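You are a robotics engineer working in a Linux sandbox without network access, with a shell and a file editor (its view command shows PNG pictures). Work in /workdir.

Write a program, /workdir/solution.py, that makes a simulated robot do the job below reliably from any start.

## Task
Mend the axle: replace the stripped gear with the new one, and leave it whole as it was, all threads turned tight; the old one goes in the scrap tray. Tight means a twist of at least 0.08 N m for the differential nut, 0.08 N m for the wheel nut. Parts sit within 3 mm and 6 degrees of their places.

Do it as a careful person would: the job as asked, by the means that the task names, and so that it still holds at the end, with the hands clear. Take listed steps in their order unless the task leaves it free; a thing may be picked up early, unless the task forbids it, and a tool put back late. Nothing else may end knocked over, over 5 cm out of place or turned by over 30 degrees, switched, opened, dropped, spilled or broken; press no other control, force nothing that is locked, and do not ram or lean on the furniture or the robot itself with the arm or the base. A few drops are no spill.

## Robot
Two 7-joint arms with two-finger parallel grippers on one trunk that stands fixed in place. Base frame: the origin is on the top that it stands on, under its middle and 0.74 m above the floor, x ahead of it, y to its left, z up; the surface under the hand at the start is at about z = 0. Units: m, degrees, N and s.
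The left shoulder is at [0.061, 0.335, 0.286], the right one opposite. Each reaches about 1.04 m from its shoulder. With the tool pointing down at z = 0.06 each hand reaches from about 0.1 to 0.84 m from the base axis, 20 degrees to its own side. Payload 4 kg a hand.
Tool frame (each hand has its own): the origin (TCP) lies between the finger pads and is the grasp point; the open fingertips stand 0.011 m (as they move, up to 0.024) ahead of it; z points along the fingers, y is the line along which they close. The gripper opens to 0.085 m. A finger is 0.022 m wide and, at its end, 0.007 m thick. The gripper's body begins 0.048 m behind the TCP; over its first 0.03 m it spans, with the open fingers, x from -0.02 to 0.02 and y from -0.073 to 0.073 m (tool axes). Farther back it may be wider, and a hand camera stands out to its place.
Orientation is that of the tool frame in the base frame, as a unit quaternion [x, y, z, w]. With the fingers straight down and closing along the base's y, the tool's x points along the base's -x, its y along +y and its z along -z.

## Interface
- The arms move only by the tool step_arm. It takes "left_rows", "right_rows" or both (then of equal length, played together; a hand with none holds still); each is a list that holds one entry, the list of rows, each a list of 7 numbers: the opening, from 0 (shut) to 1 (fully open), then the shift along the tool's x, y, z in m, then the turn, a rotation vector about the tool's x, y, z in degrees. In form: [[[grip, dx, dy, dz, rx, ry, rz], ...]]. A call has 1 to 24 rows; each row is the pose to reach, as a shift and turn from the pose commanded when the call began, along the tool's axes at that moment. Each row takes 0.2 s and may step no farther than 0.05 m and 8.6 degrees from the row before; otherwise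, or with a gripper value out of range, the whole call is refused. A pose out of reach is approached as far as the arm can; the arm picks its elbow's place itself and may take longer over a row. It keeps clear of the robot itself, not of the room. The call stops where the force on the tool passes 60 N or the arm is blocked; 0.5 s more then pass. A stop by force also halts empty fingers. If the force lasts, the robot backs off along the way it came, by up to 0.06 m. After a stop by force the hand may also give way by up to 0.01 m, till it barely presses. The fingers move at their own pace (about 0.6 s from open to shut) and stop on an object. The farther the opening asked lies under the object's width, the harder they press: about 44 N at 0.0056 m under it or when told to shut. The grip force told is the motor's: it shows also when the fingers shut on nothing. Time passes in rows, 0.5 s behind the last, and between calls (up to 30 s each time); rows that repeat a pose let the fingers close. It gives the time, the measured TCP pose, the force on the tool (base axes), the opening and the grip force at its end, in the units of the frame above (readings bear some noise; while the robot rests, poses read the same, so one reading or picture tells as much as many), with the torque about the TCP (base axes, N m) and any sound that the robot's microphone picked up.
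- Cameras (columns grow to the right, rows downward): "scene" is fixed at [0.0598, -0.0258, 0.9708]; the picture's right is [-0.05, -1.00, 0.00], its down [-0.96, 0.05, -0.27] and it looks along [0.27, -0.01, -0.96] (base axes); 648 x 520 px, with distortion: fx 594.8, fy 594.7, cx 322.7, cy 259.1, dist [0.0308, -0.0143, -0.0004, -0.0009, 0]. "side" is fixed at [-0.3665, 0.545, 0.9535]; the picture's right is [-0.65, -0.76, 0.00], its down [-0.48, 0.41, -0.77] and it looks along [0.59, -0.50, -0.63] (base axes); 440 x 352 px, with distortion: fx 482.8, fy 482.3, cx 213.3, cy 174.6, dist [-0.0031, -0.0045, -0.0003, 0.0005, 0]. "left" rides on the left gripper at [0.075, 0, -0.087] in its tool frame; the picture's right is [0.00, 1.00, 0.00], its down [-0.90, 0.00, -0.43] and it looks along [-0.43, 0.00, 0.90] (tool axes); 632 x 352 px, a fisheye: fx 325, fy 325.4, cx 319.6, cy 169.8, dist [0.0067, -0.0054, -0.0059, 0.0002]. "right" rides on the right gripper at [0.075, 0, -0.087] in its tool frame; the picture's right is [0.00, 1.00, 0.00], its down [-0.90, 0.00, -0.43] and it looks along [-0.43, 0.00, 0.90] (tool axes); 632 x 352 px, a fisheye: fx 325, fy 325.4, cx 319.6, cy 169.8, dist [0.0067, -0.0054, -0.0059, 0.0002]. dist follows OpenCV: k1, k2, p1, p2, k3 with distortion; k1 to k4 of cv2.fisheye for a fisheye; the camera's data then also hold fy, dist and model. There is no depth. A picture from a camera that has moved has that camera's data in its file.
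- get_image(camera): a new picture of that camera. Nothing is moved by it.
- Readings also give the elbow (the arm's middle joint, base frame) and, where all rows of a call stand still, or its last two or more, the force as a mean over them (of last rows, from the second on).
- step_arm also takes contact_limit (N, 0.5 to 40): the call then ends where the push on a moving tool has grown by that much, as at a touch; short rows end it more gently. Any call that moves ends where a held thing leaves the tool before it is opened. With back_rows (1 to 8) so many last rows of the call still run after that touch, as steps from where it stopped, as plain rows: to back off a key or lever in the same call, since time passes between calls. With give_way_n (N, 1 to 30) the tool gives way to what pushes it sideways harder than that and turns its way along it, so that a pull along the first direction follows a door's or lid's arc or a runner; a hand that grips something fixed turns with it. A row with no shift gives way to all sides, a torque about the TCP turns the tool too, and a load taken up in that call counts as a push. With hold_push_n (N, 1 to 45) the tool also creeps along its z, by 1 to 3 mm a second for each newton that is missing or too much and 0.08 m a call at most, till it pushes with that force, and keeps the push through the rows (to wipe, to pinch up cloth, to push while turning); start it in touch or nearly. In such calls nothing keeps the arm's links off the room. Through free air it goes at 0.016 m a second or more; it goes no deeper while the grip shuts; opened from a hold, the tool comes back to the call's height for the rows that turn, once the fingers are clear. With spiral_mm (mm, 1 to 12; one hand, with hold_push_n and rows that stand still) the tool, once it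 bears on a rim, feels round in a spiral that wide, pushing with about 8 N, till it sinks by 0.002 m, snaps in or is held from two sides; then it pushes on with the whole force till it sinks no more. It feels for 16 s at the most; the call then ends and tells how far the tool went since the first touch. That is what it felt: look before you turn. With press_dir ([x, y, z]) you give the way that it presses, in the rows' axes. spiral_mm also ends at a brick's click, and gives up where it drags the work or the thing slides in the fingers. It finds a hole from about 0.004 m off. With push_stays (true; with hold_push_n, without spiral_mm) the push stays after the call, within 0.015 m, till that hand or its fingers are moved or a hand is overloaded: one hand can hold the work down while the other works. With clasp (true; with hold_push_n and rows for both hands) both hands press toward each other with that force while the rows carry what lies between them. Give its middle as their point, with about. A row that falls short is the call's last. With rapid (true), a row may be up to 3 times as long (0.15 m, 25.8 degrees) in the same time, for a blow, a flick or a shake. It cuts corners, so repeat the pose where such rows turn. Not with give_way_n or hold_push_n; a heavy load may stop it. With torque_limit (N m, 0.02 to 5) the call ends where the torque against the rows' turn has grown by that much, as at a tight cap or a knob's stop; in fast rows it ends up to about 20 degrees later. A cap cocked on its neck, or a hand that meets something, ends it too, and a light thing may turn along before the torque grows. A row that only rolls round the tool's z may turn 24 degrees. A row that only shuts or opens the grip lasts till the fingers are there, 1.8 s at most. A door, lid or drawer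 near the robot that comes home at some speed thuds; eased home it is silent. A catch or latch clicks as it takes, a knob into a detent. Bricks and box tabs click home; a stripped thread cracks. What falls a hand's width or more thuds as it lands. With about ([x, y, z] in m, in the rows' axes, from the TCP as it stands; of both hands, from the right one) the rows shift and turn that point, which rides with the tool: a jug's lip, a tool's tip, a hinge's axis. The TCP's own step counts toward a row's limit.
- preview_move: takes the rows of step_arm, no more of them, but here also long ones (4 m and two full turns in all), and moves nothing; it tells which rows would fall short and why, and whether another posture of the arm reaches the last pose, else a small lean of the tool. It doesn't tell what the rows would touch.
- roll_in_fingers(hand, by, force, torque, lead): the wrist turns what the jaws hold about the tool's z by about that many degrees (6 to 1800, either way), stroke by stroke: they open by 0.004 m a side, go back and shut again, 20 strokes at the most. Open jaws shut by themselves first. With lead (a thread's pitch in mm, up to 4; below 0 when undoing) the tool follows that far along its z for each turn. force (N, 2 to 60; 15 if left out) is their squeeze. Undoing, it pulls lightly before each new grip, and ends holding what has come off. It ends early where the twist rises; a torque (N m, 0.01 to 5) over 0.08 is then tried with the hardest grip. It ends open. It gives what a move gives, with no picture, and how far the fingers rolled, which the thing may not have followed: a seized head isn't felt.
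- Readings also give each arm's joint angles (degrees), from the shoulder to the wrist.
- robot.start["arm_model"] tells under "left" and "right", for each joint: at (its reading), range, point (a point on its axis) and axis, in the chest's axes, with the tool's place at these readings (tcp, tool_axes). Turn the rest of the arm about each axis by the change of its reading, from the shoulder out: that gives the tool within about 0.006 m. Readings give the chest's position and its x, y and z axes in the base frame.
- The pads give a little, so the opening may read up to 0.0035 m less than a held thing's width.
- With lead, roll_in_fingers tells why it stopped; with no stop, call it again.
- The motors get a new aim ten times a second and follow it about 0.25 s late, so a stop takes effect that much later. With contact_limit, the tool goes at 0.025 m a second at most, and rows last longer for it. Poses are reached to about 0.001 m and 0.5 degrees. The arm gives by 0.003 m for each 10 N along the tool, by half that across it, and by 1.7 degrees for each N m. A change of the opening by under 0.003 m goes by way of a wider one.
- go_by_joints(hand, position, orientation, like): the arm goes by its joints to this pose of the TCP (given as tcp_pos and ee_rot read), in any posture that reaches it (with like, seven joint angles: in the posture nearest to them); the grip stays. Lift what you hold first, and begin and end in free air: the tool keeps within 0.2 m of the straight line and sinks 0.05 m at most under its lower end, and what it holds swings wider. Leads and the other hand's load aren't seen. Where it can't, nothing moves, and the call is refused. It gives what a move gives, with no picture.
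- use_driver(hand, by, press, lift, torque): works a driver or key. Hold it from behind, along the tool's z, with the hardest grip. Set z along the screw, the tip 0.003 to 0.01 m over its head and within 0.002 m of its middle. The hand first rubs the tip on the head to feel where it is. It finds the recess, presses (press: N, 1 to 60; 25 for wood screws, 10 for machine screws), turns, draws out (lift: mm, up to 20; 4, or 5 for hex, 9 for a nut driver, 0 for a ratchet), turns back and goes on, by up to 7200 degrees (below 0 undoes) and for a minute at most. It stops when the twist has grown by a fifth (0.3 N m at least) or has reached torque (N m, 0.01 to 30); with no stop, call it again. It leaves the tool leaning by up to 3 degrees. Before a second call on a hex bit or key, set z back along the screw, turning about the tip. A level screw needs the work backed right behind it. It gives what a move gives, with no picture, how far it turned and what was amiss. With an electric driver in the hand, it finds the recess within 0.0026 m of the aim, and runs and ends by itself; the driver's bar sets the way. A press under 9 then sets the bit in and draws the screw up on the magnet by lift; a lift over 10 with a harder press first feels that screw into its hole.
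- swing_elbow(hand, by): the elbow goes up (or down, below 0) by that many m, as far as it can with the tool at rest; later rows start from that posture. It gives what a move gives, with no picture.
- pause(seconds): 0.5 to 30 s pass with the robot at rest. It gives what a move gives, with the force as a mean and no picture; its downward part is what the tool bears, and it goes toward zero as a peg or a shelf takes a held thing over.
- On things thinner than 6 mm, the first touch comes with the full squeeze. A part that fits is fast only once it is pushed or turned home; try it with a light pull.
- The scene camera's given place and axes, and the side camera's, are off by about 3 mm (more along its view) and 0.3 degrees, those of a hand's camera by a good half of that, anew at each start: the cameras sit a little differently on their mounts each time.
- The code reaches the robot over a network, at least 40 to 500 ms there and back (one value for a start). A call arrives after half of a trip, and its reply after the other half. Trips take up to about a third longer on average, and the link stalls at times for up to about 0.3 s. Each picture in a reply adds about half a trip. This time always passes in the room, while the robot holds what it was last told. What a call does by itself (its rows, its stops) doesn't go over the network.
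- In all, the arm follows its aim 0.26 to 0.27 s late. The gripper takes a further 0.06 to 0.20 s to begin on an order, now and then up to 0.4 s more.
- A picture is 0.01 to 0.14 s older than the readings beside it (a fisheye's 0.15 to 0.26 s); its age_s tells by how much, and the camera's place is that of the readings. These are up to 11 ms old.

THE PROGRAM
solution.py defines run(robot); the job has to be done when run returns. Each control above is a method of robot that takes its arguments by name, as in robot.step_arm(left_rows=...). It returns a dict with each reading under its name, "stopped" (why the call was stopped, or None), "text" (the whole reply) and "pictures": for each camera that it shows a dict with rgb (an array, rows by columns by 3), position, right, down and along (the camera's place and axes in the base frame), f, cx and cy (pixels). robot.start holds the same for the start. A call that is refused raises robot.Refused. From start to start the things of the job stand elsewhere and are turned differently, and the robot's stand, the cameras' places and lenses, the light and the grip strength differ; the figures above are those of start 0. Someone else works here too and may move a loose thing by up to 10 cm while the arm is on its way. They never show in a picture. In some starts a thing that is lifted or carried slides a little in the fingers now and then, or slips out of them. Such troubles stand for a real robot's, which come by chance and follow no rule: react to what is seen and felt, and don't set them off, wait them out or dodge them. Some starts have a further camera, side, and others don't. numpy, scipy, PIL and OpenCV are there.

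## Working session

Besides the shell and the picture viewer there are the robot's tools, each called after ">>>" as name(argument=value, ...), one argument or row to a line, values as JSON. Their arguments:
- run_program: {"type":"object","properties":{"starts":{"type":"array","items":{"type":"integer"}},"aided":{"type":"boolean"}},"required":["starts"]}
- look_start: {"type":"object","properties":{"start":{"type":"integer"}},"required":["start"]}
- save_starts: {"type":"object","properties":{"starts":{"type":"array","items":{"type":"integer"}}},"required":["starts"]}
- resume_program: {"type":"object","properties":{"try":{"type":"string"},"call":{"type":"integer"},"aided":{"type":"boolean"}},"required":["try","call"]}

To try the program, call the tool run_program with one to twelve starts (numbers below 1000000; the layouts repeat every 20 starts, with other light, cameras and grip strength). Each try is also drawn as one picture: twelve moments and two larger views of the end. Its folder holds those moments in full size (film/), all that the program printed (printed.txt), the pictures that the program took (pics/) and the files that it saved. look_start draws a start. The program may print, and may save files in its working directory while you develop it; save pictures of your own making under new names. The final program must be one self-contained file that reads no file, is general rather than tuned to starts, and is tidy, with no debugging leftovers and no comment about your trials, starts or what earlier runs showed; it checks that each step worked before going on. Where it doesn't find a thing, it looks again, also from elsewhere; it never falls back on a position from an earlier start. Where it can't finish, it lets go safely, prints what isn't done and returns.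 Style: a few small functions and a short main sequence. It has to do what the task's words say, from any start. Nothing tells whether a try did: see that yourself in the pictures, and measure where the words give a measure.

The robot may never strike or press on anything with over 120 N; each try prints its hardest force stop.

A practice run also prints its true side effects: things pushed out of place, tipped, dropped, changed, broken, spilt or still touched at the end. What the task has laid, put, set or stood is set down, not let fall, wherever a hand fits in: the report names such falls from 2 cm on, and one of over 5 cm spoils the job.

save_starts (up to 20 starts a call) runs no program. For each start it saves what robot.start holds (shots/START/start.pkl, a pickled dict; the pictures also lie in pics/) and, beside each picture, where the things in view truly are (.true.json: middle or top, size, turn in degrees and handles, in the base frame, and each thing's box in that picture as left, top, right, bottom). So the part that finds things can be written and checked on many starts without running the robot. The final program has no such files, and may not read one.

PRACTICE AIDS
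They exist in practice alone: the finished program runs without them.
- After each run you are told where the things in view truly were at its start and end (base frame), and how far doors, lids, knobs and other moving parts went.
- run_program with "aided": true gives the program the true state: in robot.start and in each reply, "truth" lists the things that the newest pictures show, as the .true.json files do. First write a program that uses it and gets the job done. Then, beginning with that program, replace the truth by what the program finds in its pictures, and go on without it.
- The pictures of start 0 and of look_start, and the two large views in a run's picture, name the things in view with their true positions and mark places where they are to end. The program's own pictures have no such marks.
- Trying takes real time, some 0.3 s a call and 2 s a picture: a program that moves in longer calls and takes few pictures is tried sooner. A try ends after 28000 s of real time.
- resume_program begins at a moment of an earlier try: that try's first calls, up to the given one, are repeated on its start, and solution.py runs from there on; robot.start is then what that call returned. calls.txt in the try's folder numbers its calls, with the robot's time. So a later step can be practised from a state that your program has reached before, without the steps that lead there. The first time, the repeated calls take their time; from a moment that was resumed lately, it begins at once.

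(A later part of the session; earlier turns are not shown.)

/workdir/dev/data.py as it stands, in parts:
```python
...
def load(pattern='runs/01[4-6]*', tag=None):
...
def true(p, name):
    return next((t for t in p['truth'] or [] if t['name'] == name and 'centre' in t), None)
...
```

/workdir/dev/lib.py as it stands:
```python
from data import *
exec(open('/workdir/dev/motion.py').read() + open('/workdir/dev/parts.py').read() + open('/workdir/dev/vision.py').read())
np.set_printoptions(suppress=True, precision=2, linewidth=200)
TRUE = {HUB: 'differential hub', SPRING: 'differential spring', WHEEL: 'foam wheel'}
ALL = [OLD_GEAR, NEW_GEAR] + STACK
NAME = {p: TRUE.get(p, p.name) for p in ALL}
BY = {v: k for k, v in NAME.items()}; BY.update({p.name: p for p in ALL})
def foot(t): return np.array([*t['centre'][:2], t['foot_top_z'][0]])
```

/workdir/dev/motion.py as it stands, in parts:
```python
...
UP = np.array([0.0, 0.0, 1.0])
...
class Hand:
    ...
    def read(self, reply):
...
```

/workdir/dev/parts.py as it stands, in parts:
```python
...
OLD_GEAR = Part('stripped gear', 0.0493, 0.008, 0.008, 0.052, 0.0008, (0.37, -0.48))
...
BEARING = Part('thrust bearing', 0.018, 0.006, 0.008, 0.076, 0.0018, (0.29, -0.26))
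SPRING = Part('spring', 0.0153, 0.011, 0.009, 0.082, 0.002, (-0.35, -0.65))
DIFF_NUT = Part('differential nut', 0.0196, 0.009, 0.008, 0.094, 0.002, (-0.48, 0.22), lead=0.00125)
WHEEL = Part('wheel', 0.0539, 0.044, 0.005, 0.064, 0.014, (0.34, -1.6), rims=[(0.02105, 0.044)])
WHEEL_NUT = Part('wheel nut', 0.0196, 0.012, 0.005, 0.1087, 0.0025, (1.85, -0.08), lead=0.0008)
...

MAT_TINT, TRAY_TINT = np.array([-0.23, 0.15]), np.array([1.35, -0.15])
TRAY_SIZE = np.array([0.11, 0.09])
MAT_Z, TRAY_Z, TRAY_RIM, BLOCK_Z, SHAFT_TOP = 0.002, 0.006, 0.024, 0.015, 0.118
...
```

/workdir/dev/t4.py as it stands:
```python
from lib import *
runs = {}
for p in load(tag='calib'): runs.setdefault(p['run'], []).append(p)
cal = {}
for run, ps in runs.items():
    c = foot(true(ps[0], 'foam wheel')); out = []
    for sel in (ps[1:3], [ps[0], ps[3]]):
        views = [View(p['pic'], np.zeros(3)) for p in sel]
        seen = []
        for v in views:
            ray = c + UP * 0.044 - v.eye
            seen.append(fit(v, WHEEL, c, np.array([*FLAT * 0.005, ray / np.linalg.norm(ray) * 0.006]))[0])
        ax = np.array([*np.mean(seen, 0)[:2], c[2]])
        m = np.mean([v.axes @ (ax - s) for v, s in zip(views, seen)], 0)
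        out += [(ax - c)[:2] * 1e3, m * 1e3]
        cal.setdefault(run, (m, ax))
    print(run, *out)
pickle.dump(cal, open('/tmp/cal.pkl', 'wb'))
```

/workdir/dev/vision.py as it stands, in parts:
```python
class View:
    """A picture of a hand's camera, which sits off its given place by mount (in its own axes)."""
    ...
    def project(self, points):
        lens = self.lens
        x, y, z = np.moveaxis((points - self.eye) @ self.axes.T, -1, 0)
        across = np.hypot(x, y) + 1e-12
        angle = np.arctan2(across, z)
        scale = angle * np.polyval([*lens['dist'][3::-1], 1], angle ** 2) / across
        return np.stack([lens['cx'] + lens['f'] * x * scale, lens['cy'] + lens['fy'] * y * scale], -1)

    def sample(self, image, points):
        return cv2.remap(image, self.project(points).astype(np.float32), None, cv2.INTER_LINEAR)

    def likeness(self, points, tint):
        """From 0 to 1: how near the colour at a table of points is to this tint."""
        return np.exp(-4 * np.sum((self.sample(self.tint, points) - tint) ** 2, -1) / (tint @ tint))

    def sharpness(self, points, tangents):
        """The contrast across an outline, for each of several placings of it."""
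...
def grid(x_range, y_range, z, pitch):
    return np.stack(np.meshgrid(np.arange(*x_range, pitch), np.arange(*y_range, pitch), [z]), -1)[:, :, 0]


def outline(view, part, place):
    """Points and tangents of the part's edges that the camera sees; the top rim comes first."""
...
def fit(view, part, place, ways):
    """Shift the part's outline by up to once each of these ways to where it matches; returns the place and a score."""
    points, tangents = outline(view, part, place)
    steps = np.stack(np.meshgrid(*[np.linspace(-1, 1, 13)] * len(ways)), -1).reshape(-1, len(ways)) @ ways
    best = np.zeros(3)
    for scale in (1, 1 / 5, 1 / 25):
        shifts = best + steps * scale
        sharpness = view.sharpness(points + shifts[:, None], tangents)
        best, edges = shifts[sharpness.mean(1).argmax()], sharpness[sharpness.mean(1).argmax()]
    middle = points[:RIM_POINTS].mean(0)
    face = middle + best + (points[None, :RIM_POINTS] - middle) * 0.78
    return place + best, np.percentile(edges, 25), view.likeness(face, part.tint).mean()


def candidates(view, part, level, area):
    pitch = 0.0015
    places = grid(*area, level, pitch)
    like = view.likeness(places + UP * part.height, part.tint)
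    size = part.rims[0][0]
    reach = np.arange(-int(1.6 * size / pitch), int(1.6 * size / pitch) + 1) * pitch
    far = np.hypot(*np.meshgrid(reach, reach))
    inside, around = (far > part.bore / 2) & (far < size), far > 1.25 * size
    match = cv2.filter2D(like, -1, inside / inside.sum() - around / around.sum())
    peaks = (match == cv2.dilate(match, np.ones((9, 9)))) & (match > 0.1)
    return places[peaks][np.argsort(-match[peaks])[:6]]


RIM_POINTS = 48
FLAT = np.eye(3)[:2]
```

```bash
cd /workdir/dev; sed -i 's/0.02105, 0.044/0.02115, 0.044/' parts.py; python t4.py >/dev/null; cat > t5.py <<'E'
from lib import *
import time
cal = pickle.load(open('/tmp/cal.pkl', 'rb'))
rows = []; t0 = time.time(); n = 0
for p in load(tag=lambda t: t.split()[0] in ('survey', 'far', 'near', 'set', 'tray', 'end', 'on')):
    if p['cam'] != 'left': continue
    m, ax = cal[p['run']]; v = View(p['pic'], m)
    if p['tag'] == 'survey': ax0 = foot(true(p, 'foam wheel'))
    area = ((ax[0] - 0.16, ax[0] + 0.23), (ax[1] - 0.38, ax[1] + 0.32))
    kind = p['tag'].split()[0]; n += 1
    for part in ALL:
        t = true(p, NAME[part])
        own = p['tag'].endswith(NAME[part])
        if not own and n % 3 and kind != 'survey': continue
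        level = foot(t)[2] if t and foot(t)[2] < 0.02 else MAT_Z
        for c in candidates(v, part, level, area):
            place, edge, like = fit(v, part, c, FLAT * 0.004)
            err = place - foot(t) - (ax - ax0) if t else np.ones(3)
            rows.append((part.name, kind, own, p['id'], place - ax, err, edge, like, v.project(place + UP * part.height), p['file']))
        if own and kind != 'on' and t and not any(r[3] == p['id'] and r[0] == part.name and np.linalg.norm(r[5][:2]) < 0.003 for r in rows[-6:]): print('missed', p['id'], p['tag'])
print(time.time() - t0, n)
pickle.dump(rows, open('/tmp/rows.pkl', 'wb'))
E
python t5.py; cat > t6.py <<'E'
from lib import *
rows = pickle.load(open('/tmp/rows.pkl', 'rb'))
for part in ALL:
    rs = [r for r in rows if r[0] == part.name]
    good = [r for r in rs if np.linalg.norm(r[5]) < 0.004]; bad = [r for r in rs if np.linalg.norm(r[5]) >= 0.004]
    print('==', part.name)
    for label, g in (('near', [r for r in good if r[2] and r[1] in ('near', 'set')]), ('far', [r for r in good if r[2] and r[1] == 'far']), ('other', [r for r in good if not r[2]])):
        if g: e = np.array([r[5][:2] for r in g]) * 1e3; print('  ', label, len(g), 'err', e.mean(0), e.std(0), np.abs(e).max(0), 'edge', np.percentile([r[6] for r in g], [0, 5, 50]), 'like', np.percentile([r[7] for r in g], [0, 5, 50]))
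    bad.sort(key=lambda r: -r[6] * r[7] ** 0.5)
    for r in bad[:5]: print('     bad', r[1], r[3], r[4] * 1e3, round(r[6], 2), round(r[7], 2), r[8].round())
E
python t6.py
```

```text
missed 11:191 near differential hub
missed 13:186 near differential hub
214.91471529006958 480
== stripped gear
   near 17 err [-0.1  -0.24] [0.42 0.3 ] [0.97 0.76] edge [0.44 0.46 0.5 ] like [0.97 0.97 0.99]
   other 83 err [ 0.12 -0.68] [0.85 1.02] [1.97 3.42] edge [0.08 0.11 0.56] like [0.72 0.77 0.99]
     bad set 8:164 [ 23.19 142.46 -58.  ] 0.34 0.8 [ 51. 284.]
     bad set 11:166 [ 18.57 136.46 -58.  ] 0.3 0.83 [ 28. 289.]
     bad set 2:160 [ 27.29 140.64 -58.  ] 0.29 0.83 [ 55. 317.]
     bad tray 2:155 [ 25.71 144.13 -62.  ] 0.29 0.82 [ 94. 264.]
     bad set 13:107 [  6.86 145.35 -62.  ] 0.28 0.8 [ 48. 263.]
== new gear
   near 9 err [ 0.07 -0.11] [0.34 0.18] [0.8  0.34] edge [0.32 0.33 0.38] like [0.81 0.81 0.83]
   far 9 err [0.3  0.07] [0.3  0.34] [0.67 0.53] edge [0.43 0.44 0.48] like [0.9  0.9  0.92]
   other 48 err [0.22 1.11] [0.92 1.2 ] [1.9  3.85] edge [0.08 0.1  0.48] like [0.62 0.71 0.94]
     bad tray 10:177 [ 13.85 169.41 -49.  ] 0.54 0.9 [ 36. 197.]
     bad tray 16:165 [ 18.55 -30.87 -49.  ] 0.26 0.83 [230. 217.]
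     bad tray 5:151 [ 15.97 -28.43 -49.  ] 0.26 0.67 [173. 105.]
     bad tray 13:156 [ 17.28 -26.69 -49.  ] 0.26 0.68 [188. 100.]
     bad far 8:246 [ 97.27  78.16 -62.  ] 0.27 0.56 [228. 175.]
== hub
   near 34 err [0.48 0.04] [0.47 0.48] [1.54 1.03] edge [0.31 0.34 0.43] like [0.94 0.95 0.97]
   far 20 err [0.18 0.31] [0.37 0.48] [0.77 1.03] edge [0.41 0.42 0.45] like [0.99 0.99 1.  ]
   other 6 err [0.47 0.09] [0.43 1.27] [1.35 2.54] edge [0.   0.1  0.45] like [0.51 0.57 0.94]
     bad near 13:186 [ 139.54 -107.25  -62.  ] 0.36 0.96 [431. 198.]
     bad tray 10:177 [100.9  160.46 -62.  ] 0.26 0.8 [ 27. 126.]
     bad on 9:195 [  92.4  -189.19  -62.  ] 0.24 0.89 [545.  27.]
     bad on 6:214 [-17.96  -6.84 -62.  ] 0.24 0.8 [325. 146.]
     bad tray 2:155 [144.76 -56.41 -62.  ] 0.23 0.88 [123.  94.]
== thrust bearing
   near 35 err [ 0.13 -0.  ] [0.34 0.38] [1.03 0.87] edge [0.31 0.31 0.33] like [0.74 0.77 0.9 ]
   far 18 err [0.07 0.17] [0.48 0.45] [0.81 0.9 ] edge [0.31 0.4  0.53] like [0.75 0.76 0.97]
   other 21 err [0.25 0.26] [0.46 1.08] [1.04 3.79] edge [0.33 0.34 0.57] like [0.49 0.5  0.89]
     bad far 3:226 [-68.96  39.27 -62.  ] 0.35 0.89 [193. 269.]
     bad survey 15:003 [ 22.89  -1.47 -62.  ] 0.41 0.6 [351. 210.]
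     bad on 3:202 [ 24.55   0.22 -62.  ] 0.32 0.86 [319.  91.]
     bad far 14:247 [-86.96  -1.19 -62.  ] 0.29 0.96 [318. 314.]
     bad on 6:354 [-23.15 -42.91 -62.  ] 0.37 0.59 [317. 175.]
== spring
   near 34 err [ 0.12 -0.08] [0.44 0.27] [1.29 0.63] edge [0.36 0.37 0.41] like [0.52 0.68 0.77]
   far 17 err [0.44 0.07] [0.38 0.35] [1.29 0.91] edge [0.32 0.32 0.34] like [0.86 0.88 0.93]
   other 52 err [0.35 0.01] [0.64 0.63] [2.04 1.95] edge [0.   0.   0.36] like [0.12 0.25 0.85]
     bad far 8:246 [-83.56  -1.83 -62.  ] 0.29 0.76 [320. 316.]
     bad set 12:171 [ 97.01  77.58 -62.  ] 0.29 0.69 [ 50. 298.]
     bad near 10:213 [146.77  12.03 -62.  ] 0.25 0.85 [587. 106.]
     bad on 3:243 [-24.31  -0.25 -62.  ] 0.29 0.57 [318. 152.]
     bad on 8:244 [-24.15  -0.2  -62.  ] 0.27 0.64 [320. 150.]
== differential nut
   near 33 err [ 0.11 -0.11] [0.37 0.32] [0.99 0.79] edge [0.43 0.45 0.49] like [0.68 0.77 0.86]
   far 16 err [ 0.21 -0.01] [0.38 0.31] [0.79 0.71] edge [0.35 0.36 0.39] like [0.91 0.91 0.95]
   other 59 err [0.19 0.03] [0.54 0.63] [1.4  1.98] edge [0.   0.   0.44] like [0.15 0.31 0.92]
     bad on 17:307 [-15.95 -35.45 -62.  ] 0.31 0.55 [319. 164.]
     bad on 14:306 [-43.46  -4.6  -62.  ] 0.29 0.48 [311. 171.]
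     bad on 4:299 [-40.43 -14.3  -62.  ] 0.26 0.51 [316. 172.]
     bad on 11:302 [-41.96 -11.91 -62.  ] 0.26 0.49 [313. 171.]
     bad on 9:299 [-40.46 -14.16 -62.  ] 0.25 0.49 [312. 169.]
== wheel
   near 31 err [-0.04 -0.08] [0.31 0.35] [0.6  0.83] edge [0.71 0.73 0.81] like [0.81 0.82 0.87]
   far 14 err [ 0.07 -0.12] [0.32 0.48] [0.59 1.18] edge [0.7  0.73 0.82] like [0.81 0.81 0.89]
   other 83 err [-0.08  0.32] [0.75 1.1 ] [2.06 3.63] edge [0.  0.  0.8] like [0.16 0.21 0.56]
     bad survey 1:003 [-24.18 -22.1  -62.  ] 0.43 0.95 [415. 214.]
     bad survey 14:003 [-23.78 -21.32 -62.  ] 0.38 0.94 [412. 214.]
     bad survey 15:003 [-37.46  -9.71 -62.  ] 0.38 0.95 [359. 265.]
     bad survey 16:003 [-25.09 -10.43 -62.  ] 0.38 0.91 [364. 218.]
     bad on 6:512 [-15.78 -36.16 -62.  ] 0.42 0.7 [318. 185.]
== wheel nut
   near 31 err [ 0.1  -0.22] [0.4  0.33] [0.78 0.69] edge [0.4  0.42 0.46] like [0.85 0.86 0.88]
   far 14 err [0.42 0.06] [0.53 0.44] [1.21 1.13] edge [0.52 0.53 0.56] like [0.95 0.96 0.98]
   other 115 err [0.09 0.04] [0.68 0.59] [1.77 2.13] edge [0.   0.   0.57] like [0.35 0.45 0.96]
     bad survey 4:003 [-16.49 -13.79 -62.  ] 0.5 0.93 [365. 162.]
     bad survey 13:003 [-15.09 -29.44 -62.  ] 0.47 0.96 [415. 163.]
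     bad end 14:372 [-32.16 -29.03 -62.  ] 0.47 0.96 [411. 214.]
     bad survey 14:003 [-32.69 -29.19 -62.  ] 0.46 0.97 [411. 213.]
     bad survey 17:003 [-14.69 -28.47 -62.  ] 0.46 0.97 [415. 162.]
```

```bash
cd /workdir/dev; python - <<'E'
s = open('vision.py').read()
s = s.replace("return place + best, np.percentile(edges, 25), view.likeness(face, part.tint).mean()",
 "return place + best, min(np.percentile(edges[:-RIM_POINTS // 2], 25), np.median(edges[-RIM_POINTS // 2:])), view.likeness(face, part.tint).mean()")
open('vision.py','w').write(s)
E
cat > t7.py <<'E'
from lib import *
cal = pickle.load(open('/tmp/cal.pkl', 'rb'))
res = {}
for p in load(tag=lambda t: t.split()[0] in ('axle', 'on', 'held')):
    if p['cam'] != 'left': continue
    m, ax = cal[p['run']]; v = View(p['pic'], m)
    kind, n = p['tag'].split(' ', 1); part = BY[n]
    if kind == 'held' and 'over_shaft' not in p['who']: continue
    seat = np.array([*ax[:2], part.seat])
    span = (SHAFT_TOP + 0.002 - part.seat + 0.004) / 2
    place, edge, like = fit(v, part, seat + UP * (span - 0.004), np.array([UP * span]))
    res.setdefault((part.name, kind != 'held'), []).append(((place[2] - part.seat) * 1e3, edge, like))
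for k in sorted(res):
    a = np.array(res[k]); print(k, len(a), 'dz', np.percentile(a[:, 0], [0, 5, 50, 95, 100]), 'edge', np.percentile(a[:, 1], [0, 50, 100]), 'like', np.percentile(a[:, 2], [0, 50, 100]))
E
python t7.py
```

```text
('differential nut', False) 16 dz [-7.6 -7.6 -7.6  2.8  2.8] edge [0.16 0.22 0.27] like [0.   0.   0.01]
('differential nut', True) 31 dz [-2.6  -2.25 -1.5  -0.7  -0.3 ] edge [0.32 0.37 0.45] like [0.65 0.73 0.8 ]
('hub', False) 17 dz [17.33 18.19 29.71 55.69 56.37] edge [0.1  0.11 0.13] like [0.06 0.26 0.88]
('hub', True) 34 dz [-3.15 -2.93 -1.33  0.05  0.27] edge [0.32 0.38 0.45] like [0.73 0.76 0.8 ]
('new gear', False) 9 dz [-9.28 -9.28 -7.36 -5.2  -4.72] edge [0.11 0.13 0.14] like [0.37 0.43 0.46]
('new gear', True) 9 dz [-1.36 -1.36 -0.64  0.9   1.28] edge [0.49 0.54 0.55] like [0.89 0.9  0.94]
('spring', False) 16 dz [-9.04 -9.04 -7.71 -1.76 -1.34] edge [0.17 0.21 0.28] like [0.01 0.01 0.02]
('spring', True) 33 dz [-3.86 -2.99 -1.76 -0.44  0.2 ] edge [0.25 0.29 0.35] like [0.47 0.52 0.62]
('stripped gear', True) 17 dz [-2.08 -1.7  -0.88  0.9   1.28] edge [0.37 0.42 0.44] like [0.95 0.96 0.97]
('thrust bearing', False) 16 dz [-5.76 -5.28  5.76  7.52  8.  ] edge [0.12 0.15 0.21] like [0.18 0.38 0.41]
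('thrust bearing', True) 33 dz [-3.36 -2.82 -0.96 -0.19  0.16] edge [0.25 0.35 0.4 ] like [0.72 0.84 0.92]
('wheel', False) 14 dz [11.8  12.06 50.4  52.44 54.  ] edge [0.09 0.1  0.11] like [0.07 0.52 0.55]
('wheel', True) 31 dz [-1.  -0.8  0.   0.9  1. ] edge [0.46 0.48 0.56] like [0.8  0.89 0.92]
('wheel nut', False) 14 dz [-5.84 -5.84 -1.83  9.65 11.04] edge [0.13 0.14 0.17] like [0.   0.2  0.35]
('wheel nut', True) 30 dz [-1.6  -1.25 -0.38  0.69  2.17] edge [0.39 0.45 0.51] like [0.8  0.85 0.89]
```

```bash
cd /workdir/dev; cat > t7.py <<'E'
from lib import *
import copy
cal = pickle.load(open('/tmp/cal.pkl', 'rb'))
res = {}
for p in load(tag=lambda t: t.split()[0] in ('axle', 'on')):
    if p['cam'] != 'left': continue
    m, ax = cal[p['run']]; v = View(p['pic'], m)
    kind, n = p['tag'].split(' ', 1); part = BY[n]
    seat = np.array([*ax[:2], part.seat])
    P, T = outline(v, part, seat)
    zs = np.arange(-0.008, 0.008, 0.0002)
    s = v.sharpness(P + zs[:, None, None] * UP, T)
    res.setdefault(part.name, []).append([zs[s[:, sl].mean(1).argmax()] * 1e3 for sl in (slice(0, None), slice(0, -24), slice(0, 48))])
for k in sorted(res):
    a = np.array(res[k]); print(k, len(a), a.mean(0), a.std(0), a.min(0), a.max(0))
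E
python t7.py
cat > t8.py <<'E'
from lib import *
cal = pickle.load(open('/tmp/cal.pkl', 'rb'))
res = {}; ims = []; lab = []
for p in load(tag=lambda t: t.split()[0] in ('held', 'tray')):
    if p['cam'] != 'left': continue
    m, ax = cal[p['run']]; v = View(p['pic'], m)
    part = OLD_GEAR if p['tag'] == 'tray' else BY[p['tag'].split(' ', 1)[1]]
    pos = np.array(p['r']['left_tcp_pos']); rot = Rot.from_quat(p['r']['left_ee_rot'])
    nominal = pos + rot.apply([0, 0, part.hold - part.height / 2]) - UP * part.height / 2
    x = rot.apply([1, 0, 0])
    place, edge, like = fit(v, part, nominal, np.array([x * 0.008]))
    t = true(p, NAME[part])
    ax0 = np.round(ax, 3)
    if t is None: print('none', p['id']); continue
    off = np.array(t['centre']) - UP * part.height / 2 - nominal
    d = (place - nominal) @ x
    ray = nominal + UP * part.height - v.eye
    eq = off @ x - off[2] * (ray @ x) / ray[2]
    res.setdefault(part.name, []).append((d * 1e3, (d - eq) * 1e3, edge, like, off[2] * 1e3))
    if abs(d) > 0.002 or abs(eq) > 0.002 or t['tilt'] > 2: print(p['id'], p['who'][:12], part.name, 'seen', round(d * 1e3, 1), 'true x', round(off @ x * 1e3, 1), 'z', round(off[2] * 1e3, 1), 'eq', round(eq * 1e3, 1), 'tilt', t['tilt'], round(edge, 2), round(like, 2))
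for k in sorted(res):
    a = np.array(res[k]); print(k, len(a), 'd', a[:, 0].mean().round(2), a[:, 0].std().round(2), 'err', a[:, 1].mean().round(2), a[:, 1].std().round(2), 'edge', np.percentile(a[:, 2], [0, 50, 100]), 'like', np.percentile(a[:, 3], [0, 50, 100]), 'z', a[:, 4].mean().round(2), a[:, 4].std().round(2))
E
python t8.py
```

```text
differential nut 31 [-1.46 -1.25 -1.48] [0.53 0.57 0.44] [-2.6 -2.2 -2.2] [-0.2 -0.  -0.4]
hub 34 [-1.25 -0.64 -1.61] [0.96 0.99 0.84] [-3.2 -2.8 -3.2] [ 0.2  1.  -0.2]
new gear 9 [-0.47 -0.58 -0.51] [0.84 0.76 0.74] [-1.4 -1.4 -1.4] [1.4 1.  0.8]
spring 33 [-1.74 -2.48 -1.84] [0.86 1.37 1.91] [-3.8 -8.  -8. ] [0.2 0.2 1.2]
stripped gear 17 [-0.84 -0.98 -1.58] [0.85 0.88 0.89] [-2.  -2.4 -3. ] [1.2 1.2 0.8]
thrust bearing 33 [-1.21 -1.89 -6.47] [0.82 1.24 1.47] [-3.4 -5.2 -8. ] [ 0.2 -0.4 -0.4]
wheel 31 [-0.02 -0.13 -0.13] [0.51 0.55 0.55] [-1.  -1.2 -1.2] [1. 1. 1.]
wheel nut 30 [-0.27 -0.3  -0.86] [0.69 0.72 0.75] [-1.6 -1.8 -2.2] [2.2 2.4 1.8]
3:053 park/look/pi wheel seen -2.6 true x -0.3 z 0.3 eq -0.6 tilt 1 0.45 0.82
3:116 park/look/pi thrust bearing seen -2.4 true x -0.8 z 1.0 eq -1.5 tilt 0 0.31 0.71
3:256 screw_on/ove differential nut seen -2.2 true x -1.2 z -0.0 eq -1.2 tilt 1 0.39 0.76
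11:250 put_on/over_ spring seen -0.8 true x 0.3 z 1.1 eq -0.5 tilt 3 0.35 0.56
13:239 put_on/over_ spring seen -1.2 true x -1.3 z 1.1 eq -2.1 tilt 0 0.44 0.64
14:277 screw_on/ove differential nut seen -2.7 true x -0.1 z 4.0 eq -3.0 tilt 0 0.33 0.83
15:059 park/look/pi wheel seen -2.1 true x -1.5 z 0.6 eq -2.1 tilt 0 0.67 0.78
17:244 put_on/over_ spring seen 2.5 true x 0.8 z 0.2 eq 0.7 tilt 0 0.25 0.59
6:227 put_on/over_ thrust bearing seen 2.1 true x 0.8 z -0.5 eq 1.1 tilt 0 0.24 0.48
7:404 put_on/over_ wheel seen 0.6 true x 0.7 z -1.4 eq 2.0 tilt 0 0.53 0.85
differential nut 33 d -0.19 0.94 err 0.01 0.55 edge [0.28 0.33 0.4 ] like [0.67 0.81 0.94] z 0.03 0.94
hub 34 d -0.19 0.83 err -0.11 0.68 edge [0.23 0.29 0.39] like [0.79 0.94 0.95] z 0.06 0.43
new gear 9 d -0.26 0.71 err -0.15 0.36 edge [0.24 0.27 0.3 ] like [0.8  0.82 0.84] z 0.16 0.48
spring 33 d -0.21 0.92 err -0.04 0.68 edge [0.25 0.37 0.5 ] like [0.29 0.68 0.9 ] z 0.51 0.59
stripped gear 17 d -0.4 0.6 err 0.0 0.55 edge [0.2  0.29 0.37] like [0.95 0.97 0.98] z 0.37 0.48
thrust bearing 33 d -0.25 0.88 err -0.12 0.75 edge [0.2  0.27 0.31] like [0.45 0.65 0.76] z 0.2 0.49
wheel 31 d -0.4 0.97 err -0.52 0.69 edge [0.35 0.63 0.75] like [0.78 0.85 0.92] z -0.15 0.59
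wheel nut 31 d -0.34 0.59 err -0.14 0.58 edge [0.27 0.35 0.42] like [0.86 0.92 0.98] z 0.13 0.49
```

```bash
cd /workdir/dev; cat >> vision.py <<'E'


def find_tray(view, area):
    """The middle of the red tray and the yaw of its long side, if all of its outline shows."""
    pitch = 0.002
    places = grid(*area, TRAY_RIM - 0.004, pitch)
    red = (view.likeness(places, TRAY_TINT) > 0.2).astype(np.uint8)
    for contour in cv2.findContours(red, cv2.RETR_EXTERNAL, cv2.CHAIN_APPROX_SIMPLE)[0]:
        middle, size, yaw = cv2.minAreaRect(contour)
        spare = np.sort(size)[::-1] * pitch - TRAY_SIZE
        if -0.007 < spare.min() and spare.max() < 0.015 and cv2.contourArea(contour) > 0.75 * np.prod(size):
            return places[0, 0, :2] + np.array(middle) * pitch, yaw + 90 * (size[1] > size[0]), spare
    return None
E
cat > t9.py <<'E'
from lib import *
cal = pickle.load(open('/tmp/cal.pkl', 'rb'))
res = {}; tints = []
for p in load(tag=lambda t: t.split()[0] in ('survey', 'tray', 'calib', 'end') or t == 'set stripped gear' or t.startswith('axle') or t.startswith('held')):
    if p['cam'] != 'left': continue
    m, ax = cal[p['run']]; v = View(p['pic'], m)
    t = true(p, 'scrap tray'); kind = p['tag'].split()[0]
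    area = ((ax[0] - 0.16, ax[0] + 0.23), (ax[1] - 0.38, ax[1] + 0.32))
    f = find_tray(v, area)
    if f is None: res.setdefault(kind, []).append(None); 
    if f is None and kind in ('survey', 'tray', 'set'): print('miss', p['id'], p['tag'])
    if f is None: continue
    if t is None: print('no truth', p['id']); continue
    res.setdefault(kind, []).append([*(f[0] - t['centre'][:2]) * 1e3, (f[1] - t['yaw'] + 90) % 180 - 90, *f[2] * 1e3])
    if kind == 'tray':
        g = grid((-0.052, 0.052), (-0.042, 0.042), 0, 0.004); g = Rot.from_euler('z', t['yaw'], degrees=True).apply(g.reshape(-1, 3))[None] + t['centre']
        tints.append(np.percentile(v.sample(v.tint, g)[0], [10, 50, 90], axis=0).T.ravel())
for k, a in res.items():
    n = len(a); a = np.array([x for x in a if x]); print(k, len(a), n, 'mean', a.mean(0), 'min', a.min(0), 'max', a.max(0))
print(np.array(tints).mean(0), np.array(tints).min(0), np.array(tints).max(0))
E
python t9.py; cd ..; python -c "
import cv2; a=cv2.imread('start0/pics/000_side.png'); cv2.imwrite('/tmp/s.png',cv2.resize(a,None,fx=2,fy=2))"
```

```text
miss 3:003 survey
miss 15:003 survey
survey 15 17 mean [0.88 1.27 0.11 9.13 4.42] min [-2.04 -1.2  -0.68  5.19  2.61] max [ 3.06  4.39  0.56 11.55  7.4 ]
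calib 55 68 mean [-0.26  0.46  0.26  7.74  5.72] min [-3.13 -1.49 -0.65  2.45  1.18] max [ 2.92  3.6   1.   14.97 13.71]
axle 70 119 mean [0.9  0.44 0.18 9.9  4.67] min [-0.9  -1.26 -0.46  6.89  2.79] max [ 2.43  2.41  0.85 13.21 11.55]
held 100 204 mean [0.93 0.88 1.14 9.54 5.14] min [ -1.82 -12.18  -0.62  -3.68  -5.52] max [ 6.85 16.72 89.95 14.98 14.81]
tray 17 17 mean [-0.24 -0.04  0.06  3.62  4.38] min [-1.32 -1.02 -0.93  3.02  3.42] max [0.47 1.01 0.64 4.28 5.77]
set 17 17 mean [-0.5  -0.12  0.17  4.14  5.98] min [-1.28 -1.59 -0.4   2.8   4.61] max [0.56 0.73 1.05 8.08 7.64]
end 13 13 mean [0.92 1.78 0.19 9.18 4.59] min [-1.67 -0.15 -0.74  4.92  3.11] max [ 3.25  5.09  0.76 12.11  7.4 ]
[ 0.99  1.12  1.36 -0.36 -0.25 -0.23] [ 0.86  0.96  1.2  -0.4  -0.29 -0.27] [ 1.13  1.28  1.57 -0.32 -0.23 -0.22]
```

View /tmp/s.png

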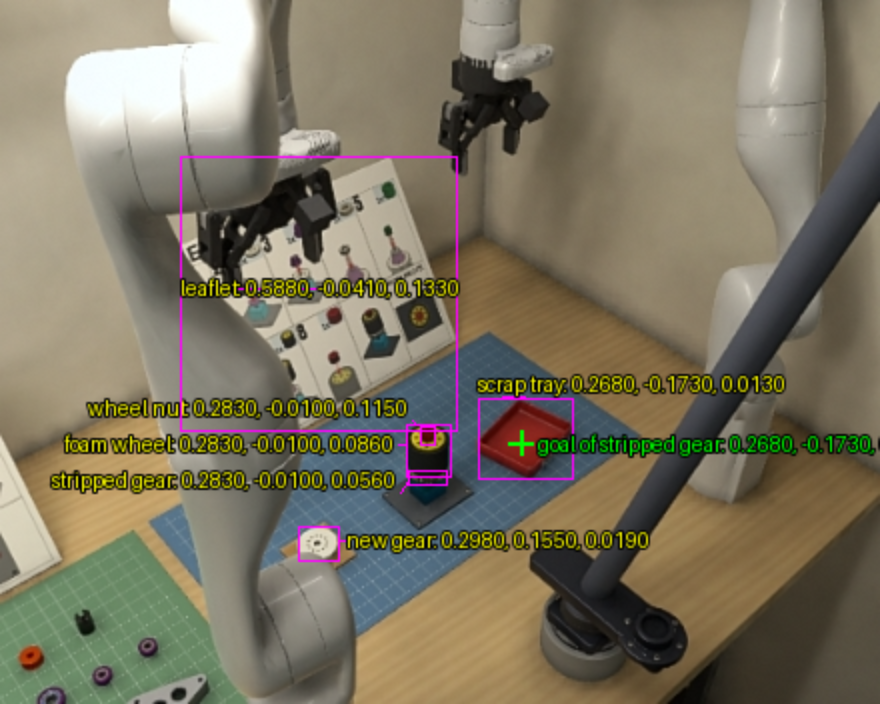

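```bash
cd /workdir; python - <<'E'
import glob, json, numpy as np, pickle
for s in range(20):
    fs = glob.glob(f'shots/{s}/**/*.true.json', recursive=True)
    T = {}
    for f in fs:
        d = json.load(open(f)); d = d if isinstance(d, list) else d.get('things', d)
        for t in d:
            if 'centre' in t: T.setdefault(t['name'], []).append(t)
    if 'foam wheel' not in T: print(s, 'no wheel', list(T)[:5]); continue
    a = np.array(T['foam wheel'][0]['centre'])
    st = pickle.load(open(f'shots/{s}/start.pkl','rb'))
    print(s, a[:2], [(np.round(np.array(t['centre'])-a,3)[:2].tolist(), t['size'], t['yaw']) for t in T.get('leaflet', [])[:1]], [(np.round(np.array(t['centre'])-a,3)[:2].tolist(), t['yaw']) for t in T.get('scrap tray', [])[:1]], np.round(st['left_tcp_pos'],2), np.round(st['right_tcp_pos'],2))
E
```

```text
0 [ 0.283 -0.01 ] [([0.305, -0.031], [0.42, 0.193, 0.265], -89.0)] [([-0.015, -0.163], -77.0)] [0.35 0.14 0.4 ] [ 0.47 -0.27  0.33]
1 [ 0.233 -0.01 ] [([0.306, 0.031], [0.42, 0.193, 0.265], -92.0)] [([0.107, -0.106], -52.0)] [0.43 0.17 0.35] [ 0.42 -0.18  0.38]
2 [ 0.283 -0.01 ] [([0.313, 0.005], [0.42, 0.193, 0.265], -89.0)] [([0.038, -0.184], -119.0)] [0.35 0.14 0.4 ] [ 0.42 -0.19  0.39]
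3 [0.133 0.04 ] [([0.3, -0.027], [0.42, 0.193, 0.265], -91.0)] [] [0.43 0.4  0.36] [ 0.45 -0.07  0.37]
4 [0.283 0.04 ] [([0.298, 0.053], [0.42, 0.193, 0.265], -90.0)] [([-0.027, -0.128], -104.0)] [0.34 0.17 0.39] [ 0.37 -0.08  0.38]
5 [0.283 0.04 ] [([0.309, 0.027], [0.42, 0.193, 0.265], -89.0)] [([-0.021, -0.136], -100.0)] [0.46 0.29 0.32] [ 0.37 -0.07  0.36]
6 [0.233 0.04 ] [([0.308, -0.01], [0.42, 0.193, 0.265], -88.0)] [([-0.008, -0.136], -86.0)] [0.4  0.23 0.31] [ 0.44 -0.14  0.3 ]
7 [0.233 0.04 ] [([0.305, 0.032], [0.42, 0.193, 0.265], -90.0)] [([-0.006, -0.205], -72.0)] [0.34 0.17 0.38] [ 0.37 -0.08  0.39]
8 [ 0.283 -0.01 ] [([0.318, -0.016], [0.42, 0.193, 0.265], -89.0)] [([0.087, -0.124], -101.0)] [0.43 0.17 0.37] [ 0.42 -0.19  0.32]
9 [0.333 0.04 ] [([0.306, 0.028], [0.42, 0.193, 0.265], -93.0)] [([0.086, -0.103], -107.0)] [0.33 0.18 0.37] [ 0.37 -0.08  0.39]
10 [ 0.283 -0.01 ] [([0.317, -0.015], [0.42, 0.193, 0.265], -90.0)] [([0.122, -0.151], -83.0)] [0.44 0.13 0.3 ] [ 0.35 -0.13  0.4 ]
11 [ 0.283 -0.01 ] [([0.309, -0.024], [0.42, 0.193, 0.265], -92.0)] [([0.01, -0.184], -115.0)] [0.42 0.19 0.34] [ 0.42 -0.18  0.32]
12 [0.233 0.04 ] [([0.304, -0.002], [0.42, 0.193, 0.265], -91.0)] [([0.056, -0.208], -125.0)] [0.4  0.23 0.3 ] [ 0.44 -0.14  0.35]
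13 [ 0.283 -0.01 ] [([0.311, -0.024], [0.42, 0.193, 0.265], -91.0)] [([0.006, -0.13], -83.0)] [0.36 0.12 0.41] [ 0.35 -0.13  0.4 ]
14 [ 0.233 -0.01 ] [([0.307, -0.037], [0.42, 0.193, 0.265], -93.0)] [([0.031, -0.147], -128.0)] [0.34 0.17 0.36] [ 0.34 -0.15  0.39]
15 [0.183 0.04 ] [([0.308, -0.037], [0.42, 0.193, 0.265], -88.0)] [([0.011, -0.149], -74.0)] [0.44 0.32 0.4 ] [ 0.46 -0.06  0.36]
16 [0.233 0.04 ] [([0.308, 0.022], [0.42, 0.193, 0.265], -88.0)] [([0.04, -0.14], -124.0)] [0.4  0.22 0.33] [ 0.36 -0.1   0.4 ]
17 [ 0.283 -0.01 ] [([0.314, 0.071], [0.42, 0.193, 0.265], -92.0)] [([0.129, -0.143], -91.0)] [0.36 0.11 0.37] [ 0.43 -0.16  0.35]
18 [ 0.283 -0.01 ] [([0.309, 0.012], [0.42, 0.193, 0.265], -89.0)] [([0.108, -0.101], -108.0)] [0.33 0.17 0.37] [ 0.41 -0.21  0.37]
19 [0.133 0.04 ] [([0.309, -0.022], [0.42, 0.193, 0.265], -90.0)] [([0.073, -0.165], -126.0)] [0.38 0.26 0.33] [ 0.37 -0.07  0.35]
```

```bash
cd /workdir/dev; df -h /workdir | tail -1; du -sh ../runs; cat > t10.py <<'E'
from lib import *
cal = pickle.load(open('/tmp/cal.pkl', 'rb'))
for p in load(tag='failed'):
    if p['cam'] != 'left': continue
    m, ax = cal[p['run']]; v = View(p['pic'], m)
    area = ((ax[0] - 0.16, ax[0] + 0.23), (ax[1] - 0.38, ax[1] + 0.32)); out = []
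    for part in ALL:
        t = true(p, NAME[part])
        if t is None or foot(t)[2] > 0.01 or v.project(foot(t))[1] > 200: continue
        r = [fit(v, part, c, FLAT * 0.004) for c in candidates(v, part, foot(t)[2], area)]
        g = [x for x in r if np.linalg.norm(x[0] - foot(t)) < 0.004]
        out.append((part.name, np.round(g[0][1:], 2).tolist() if g else None))
    print(p['id'], round(v.eye[2], 2), out)
E
python t10.py; sed -i 's/, spare$//' vision.py; python t5.py; python t6.py | grep -v "^     bad \(on\|survey\|end\)" | cut -c1-150
```

```text
/dev/vda        252G  2.7G   79G   4% /
1.2G	../runs
10:434 0.21 [('stripped gear', [0.46, 0.99]), ('wheel', None), ('wheel nut', [0.52, 0.96])]
10:436 0.25 [('stripped gear', [0.46, 1.0]), ('wheel', None), ('wheel nut', [0.55, 0.98])]
10:438 0.41 [('stripped gear', [0.55, 1.0]), ('wheel', [0.85, 0.6]), ('wheel nut', [0.43, 0.95])]
15:526 0.22 []
15:528 0.27 [('stripped gear', [0.55, 0.98])]
15:530 0.4 []
16:426 0.21 [('wheel', None), ('wheel nut', [0.56, 0.92])]
16:428 0.25 [('stripped gear', [0.53, 0.98]), ('wheel', None), ('wheel nut', [0.54, 0.95])]
16:430 0.4 [('stripped gear', [0.57, 0.99]), ('wheel', [0.85, 0.57]), ('wheel nut', [0.47, 0.97])]
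5:214 0.26 [('thrust bearing', [0.61, 0.97]), ('spring', [0.37, 0.95]), ('differential nut', [0.51, 0.98]), ('wheel', [0.88, 0.7]), ('wheel nut', [0.59, 0.99])]
5:216 0.34 [('thrust bearing', [0.68, 0.94]), ('spring', [0.37, 0.94]), ('differential nut', [0.44, 0.96]), ('wheel', [0.87, 0.64]), ('wheel nut', [0.6, 0.98])]
5:218 0.4 [('stripped gear', [0.55, 0.99]), ('thrust bearing', [0.5, 0.97]), ('spring', [0.33, 0.95]), ('differential nut', [0.38, 0.94]), ('wheel', [0.85, 0.66]), ('wheel nut', [0.49, 0.96])]
missed 11:191 near differential hub
missed 13:186 near differential hub
231.52714776992798 480
== stripped gear
   near 17 err [-0.1  -0.24] [0.42 0.3 ] [0.97 0.76] edge [0.41 0.42 0.45] like [0.97 0.97 0.99]
   other 83 err [ 0.12 -0.68] [0.85 1.02] [1.97 3.42] edge [0.   0.09 0.47] like [0.72 0.77 0.99]
     bad set 8:164 [ 23.19 142.46 -58.  ] 0.31 0.8 [ 51. 284.]
     bad set 11:166 [ 18.57 136.46 -58.  ] 0.28 0.83 [ 28. 289.]
     bad near 13:230 [ 13.79 143.29 -58.  ] 0.29 0.78 [ 39. 269.]
     bad tray 2:155 [ 25.71 144.13 -62.  ] 0.28 0.82 [ 94. 264.]
     bad near 2:228 [ 11.97 144.66 -58.  ] 0.28 0.81 [ 31. 268.]
== new gear
   near 9 err [ 0.07 -0.11] [0.34 0.18] [0.8  0.34] edge [0.32 0.33 0.37] like [0.81 0.81 0.83]
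   far 9 err [0.3  0.07] [0.3  0.34] [0.67 0.53] edge [0.43 0.43 0.47] like [0.9  0.9  0.92]
   other 48 err [0.22 1.11] [0.92 1.2 ] [1.9  3.85] edge [0.08 0.1  0.46] like [0.62 0.71 0.94]
     bad tray 10:177 [ 13.85 169.41 -49.  ] 0.52 0.9 [ 36. 197.]
     bad far 8:227 [ 96.88  82.06 -62.  ] 0.34 0.53 [414. 118.]
     bad far 8:208 [ 98.44  81.5  -62.  ] 0.3 0.59 [394. 174.]
     bad far 11:214 [ 97.67 -78.44 -62.  ] 0.3 0.58 [413. 173.]
     bad tray 16:165 [ 18.55 -30.87 -49.  ] 0.24 0.83 [230. 217.]
== hub
   near 34 err [0.48 0.04] [0.47 0.48] [1.54 1.03] edge [0.29 0.33 0.43] like [0.94 0.95 0.97]
   far 20 err [0.18 0.31] [0.37 0.48] [0.77 1.03] edge [0.4  0.42 0.45] like [0.99 0.99 1.  ]
   other 6 err [0.47 0.09] [0.43 1.27] [1.35 2.54] edge [0.   0.1  0.44] like [0.51 0.57 0.94]
     bad near 13:186 [ 139.54 -107.25  -62.  ] 0.34 0.96 [431. 198.]
     bad tray 10:177 [100.9  160.46 -62.  ] 0.24 0.8 [ 27. 126.]
== thrust bearing
   near 35 err [ 0.13 -0.  ] [0.34 0.38] [1.03 0.87] edge [0.3  0.3  0.32] like [0.74 0.77 0.9 ]
   far 18 err [0.07 0.17] [0.48 0.45] [0.81 0.9 ] edge [0.3  0.39 0.5 ] like [0.75 0.76 0.97]
   other 21 err [0.25 0.26] [0.46 1.08] [1.04 3.79] edge [0.28 0.29 0.43] like [0.49 0.5  0.89]
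     bad far 3:226 [-68.96  39.27 -62.  ] 0.36 0.89 [193. 269.]
     bad far 11:304 [-29.04  -0.04 -62.  ] 0.3 0.97 [239. 243.]
     bad far 8:227 [-67.46 -55.89 -62.  ] 0.35 0.71 [505. 260.]
     bad near 7:396 [-57.54   8.13 -62.  ] 0.3 0.97 [220. 319.]
== spring
   near 34 err [ 0.12 -0.08] [0.44 0.27] [1.29 0.63] edge [0.33 0.34 0.39] like [0.52 0.68 0.77]
   far 17 err [0.44 0.07] [0.38 0.35] [1.29 0.91] edge [0.3  0.31 0.34] like [0.86 0.88 0.93]
   other 52 err [0.35 0.01] [0.64 0.63] [2.04 1.95] edge [0.   0.   0.35] like [0.12 0.25 0.85]
     bad far 8:246 [-83.56  -1.83 -62.  ] 0.29 0.76 [320. 316.]
     bad set 12:171 [ 97.01  77.58 -62.  ] 0.28 0.69 [ 50. 298.]
     bad near 10:213 [146.77  12.03 -62.  ] 0.24 0.85 [587. 106.]
== differential nut
   near 33 err [ 0.11 -0.11] [0.37 0.32] [0.99 0.79] edge [0.38 0.41 0.46] like [0.68 0.77 0.86]
   far 16 err [ 0.21 -0.01] [0.38 0.31] [0.79 0.71] edge [0.33 0.34 0.38] like [0.91 0.91 0.95]
   other 59 err [0.19 0.03] [0.54 0.63] [1.4  1.98] edge [0.  0.  0.4] like [0.15 0.31 0.92]
== wheel
   near 31 err [-0.04 -0.08] [0.31 0.35] [0.6  0.83] edge [0.69 0.72 0.8 ] like [0.81 0.82 0.87]
   far 14 err [ 0.07 -0.12] [0.32 0.48] [0.59 1.18] edge [0.63 0.68 0.79] like [0.81 0.81 0.89]
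   other 83 err [-0.08  0.32] [0.75 1.1 ] [2.06 3.63] edge [0.  0.  0.8] like [0.16 0.21 0.56]
== wheel nut
   near 31 err [ 0.1  -0.22] [0.4  0.33] [0.78 0.69] edge [0.38 0.41 0.46] like [0.85 0.86 0.88]
   far 14 err [0.42 0.06] [0.53 0.44] [1.21 1.13] edge [0.53 0.53 0.55] like [0.95 0.96 0.98]
   other 115 err [0.09 0.04] [0.68 0.59] [1.77 2.13] edge [0.   0.   0.57] like [0.35 0.45 0.96]
```

```bash
cd /workdir/dev; sed -i 's/(-0.35, -0.65)/(-0.3, -0.66)/; s/(0.34, -1.6)/(0.33, -1.5)/; s/np.array(\[1.35, -0.15\])/np.array([1.25, -0.22])/' parts.py
python - <<'E'
s = open('vision.py').read()
s = s.replace("    return places[peaks][np.argsort(-match[peaks])[:6]]", "    order = np.argsort(-match[peaks])[:6]\n    return zip(places[peaks][order], match[peaks][order])")
s = s.replace("* 0.78\n", "* max(0.78, 1 - 0.0035 / part.rims[0][0])\n")
open('vision.py','w').write(s)
E
cat > t5.py <<'E'
from lib import *
import time, sys
cal = pickle.load(open('/tmp/cal.pkl', 'rb'))
rows = []; t0 = time.time(); n = 0
for p in load(tag=lambda t: t.split()[0] in ('survey', 'far', 'near', 'set', 'tray', 'end', 'on', 'failed')):
    if p['cam'] != 'left': continue
    m, ax = cal[p['run']]; v = View(p['pic'], m)
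    if p['tag'] == 'survey': ax0 = foot(true(p, 'foam wheel'))
    area = ((ax[0] - 0.16, ax[0] + 0.23), (ax[1] - 0.38, ax[1] + 0.32))
    kind = p['tag'].split()[0]; n += 1
    for part in ALL:
        t = true(p, NAME[part])
        own = p['tag'].endswith(NAME[part])
        if not own and n % 2 and kind not in ('survey', 'failed'): continue
        level = foot(t)[2] if t and foot(t)[2] < 0.02 else MAT_Z
        for c, match in candidates(v, part, level, area):
            px = v.project(c + UP * part.height)
            ray = v.eye - c; ray = c + ray / ray[2] * np.linspace(0.01, 0.12, 12)[:, None]
            if px[1] > 200 or px[1] < 12 or px[0] < 12 or px[0] > 620 or np.linalg.norm(ray[:, :2] - ax[:2], axis=1).min() < 0.032: continue
            place, edge, like = fit(v, part, c, FLAT * 0.004)
            err = place - foot(t) - (ax - ax0) if t else np.ones(3)
            rows.append((part.name, kind, own, p['id'], place - ax, err, edge, like, px, match))
print(time.time() - t0, n)
pickle.dump(rows, open('/tmp/rows.pkl', 'wb'))
E
cat > t6.py <<'E'
from lib import *
rows = pickle.load(open('/tmp/rows.pkl', 'rb'))
for part in ALL:
    rs = [r for r in rows if r[0] == part.name]
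    good = [r for r in rs if np.linalg.norm(r[5]) < 0.004]; bad = [r for r in rs if np.linalg.norm(r[5]) >= 0.006]
    print('==', part.name)
    for label, g in (('own', [r for r in good if r[2]]), ('other', [r for r in good if not r[2]])):
        if g: print('  ', label, len(g), *[x for k, i in (('edge', 6), ('like', 7), ('match', 9)) for x in (k, np.percentile([r[i] for r in g], [0, 5, 50]))])
    bad.sort(key=lambda r: -r[6] * r[9] ** 0.5)
    for r in bad[:4]: print('     bad', r[1], r[3], (r[4] * 1e3).round(), round(r[6], 2), round(r[7], 2), round(r[9], 2), r[8].round())
E
python t5.py; python t6.py
```

```text
193.75950479507446 492
== stripped gear
   own 17 edge [0.41 0.42 0.45] like [0.97 0.97 0.99] match [0.9  0.91 0.93]
   other 84 edge [0.   0.05 0.46] like [0.73 0.8  0.98] match [0.81 0.84 0.94]
     bad tray 15:163 [ 25. 148. -62.] 0.29 0.79 0.43 [34. 43.]
     bad tray 13:156 [ 24. 147. -62.] 0.28 0.75 0.44 [45. 82.]
     bad far 6:260 [ 98.  76. -58.] 0.23 0.66 0.53 [166. 126.]
     bad tray 13:156 [  4. 151. -62.] 0.25 0.73 0.45 [ 47. 106.]
== new gear
   own 18 edge [0.32 0.34 0.41] like [0.83 0.83 0.9 ] match [0.68 0.69 0.76]
   other 18 edge [0.33 0.33 0.41] like [0.68 0.72 0.94] match [0.5  0.54 0.76]
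     bad far 10:211 [ 99.  88. -62.] 0.35 0.57 0.44 [416. 124.]
     bad far 8:227 [ 97.  82. -62.] 0.34 0.55 0.41 [412. 116.]
     bad far 7:239 [ 97. -78. -62.] 0.27 0.58 0.53 [471. 119.]
     bad survey 3:003 [ 226. -216.  -49.] 0.25 0.55 0.58 [513.  93.]
== hub
   own 54 edge [0.29 0.37 0.44] like [0.94 0.95 0.98] match [0.75 0.77 0.81]
   other 7 edge [0.   0.   0.44] like [0.68 0.7  0.97] match [0.55 0.6  0.81]
     bad near 13:186 [ 140. -107.  -62.] 0.34 0.96 0.71 [427. 190.]
     bad on 9:195 [  92. -189.  -62.] 0.25 0.89 0.73 [548.  28.]
     bad on 17:188 [ 90. 155. -62.] 0.23 0.85 0.78 [129.  17.]
     bad tray 3:148 [145. -57. -62.] 0.23 0.89 0.71 [129.  92.]
== thrust bearing
   own 53 edge [0.3  0.3  0.33] like [0.74 0.76 0.93] match [0.72 0.77 0.89]
   other 34 edge [0.31 0.32 0.48] like [0.45 0.52 0.93] match [0.44 0.52 0.88]
     bad set 7:155 [ 30.  -5. -62.] 0.23 0.84 0.45 [23. 38.]
     bad survey 3:003 [209.  57. -62.] 0.19 0.91 0.44 [303. 100.]
     bad failed 5:216 [114.  72. -62.] 0.19 0.59 0.44 [249. 126.]
     bad far 14:308 [115.  82. -62.] 0.18 0.71 0.51 [320.  99.]
== spring
   own 51 edge [0.3  0.32 0.37] like [0.57 0.59 0.72] match [0.56 0.59 0.68]
   other 42 edge [0.29 0.31 0.35] like [0.17 0.28 0.87] match [0.46 0.49 0.7 ]
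     bad tray 9:168 [ 98. 149. -62.] 0.4 0.41 0.54 [ 84. 192.]
     bad set 16:170 [143. -11. -62.] 0.32 0.73 0.52 [ 59. 163.]
     bad set 10:165 [147.  12. -62.] 0.27 0.78 0.55 [581. 103.]
     bad tray 3:148 [  96. -111.  -62.] 0.24 0.18 0.13 [210.  98.]
== differential nut
   own 49 edge [0.33 0.37 0.43] like [0.68 0.78 0.9 ] match [0.73 0.76 0.84]
   other 61 edge [0.28 0.37 0.44] like [0.16 0.47 0.96] match [0.25 0.52 0.84]
     bad set 5:156 [ 82. -51. -62.] 0.06 0.28 0.27 [108.  16.]
     bad set 4:155 [227. -22. -62.] 0.05 0.17 0.1 [265.  22.]
== wheel
   own 43 edge [0.63 0.7  0.8 ] like [0.65 0.66 0.81] match [0.68 0.71 0.8 ]
   other 58 edge [0.   0.   0.81] like [0.19 0.33 0.67] match [0.19 0.32 0.68]
     bad far 3:286 [  52. -145.  -62.] 0.7 0.18 0.17 [562. 183.]
     bad far 1:241 [114. -69. -62.] 0.67 0.19 0.18 [586. 121.]
     bad far 1:321 [114. -80. -62.] 0.68 0.19 0.17 [532. 116.]
     bad far 13:164 [ 17. -92. -62.] 0.67 0.18 0.18 [597. 141.]
== wheel nut
   own 45 edge [0.38 0.41 0.5 ] like [0.85 0.86 0.89] match [0.8  0.81 0.84]
   other 116 edge [0.41 0.48 0.58] like [0.54 0.72 0.97] match [0.59 0.67 0.87]
     bad far 8:227 [  42. -179.  -62.] 0.33 0.57 0.41 [607. 176.]
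     bad survey 17:003 [  95. -196.  -62.] 0.31 0.54 0.37 [525.  84.]
     bad end 8:361 [  47. -174.  -62.] 0.3 0.54 0.38 [511. 113.]
     bad survey 11:003 [ -41. -220.  -62.] 0.3 0.63 0.38 [535. 179.]
```

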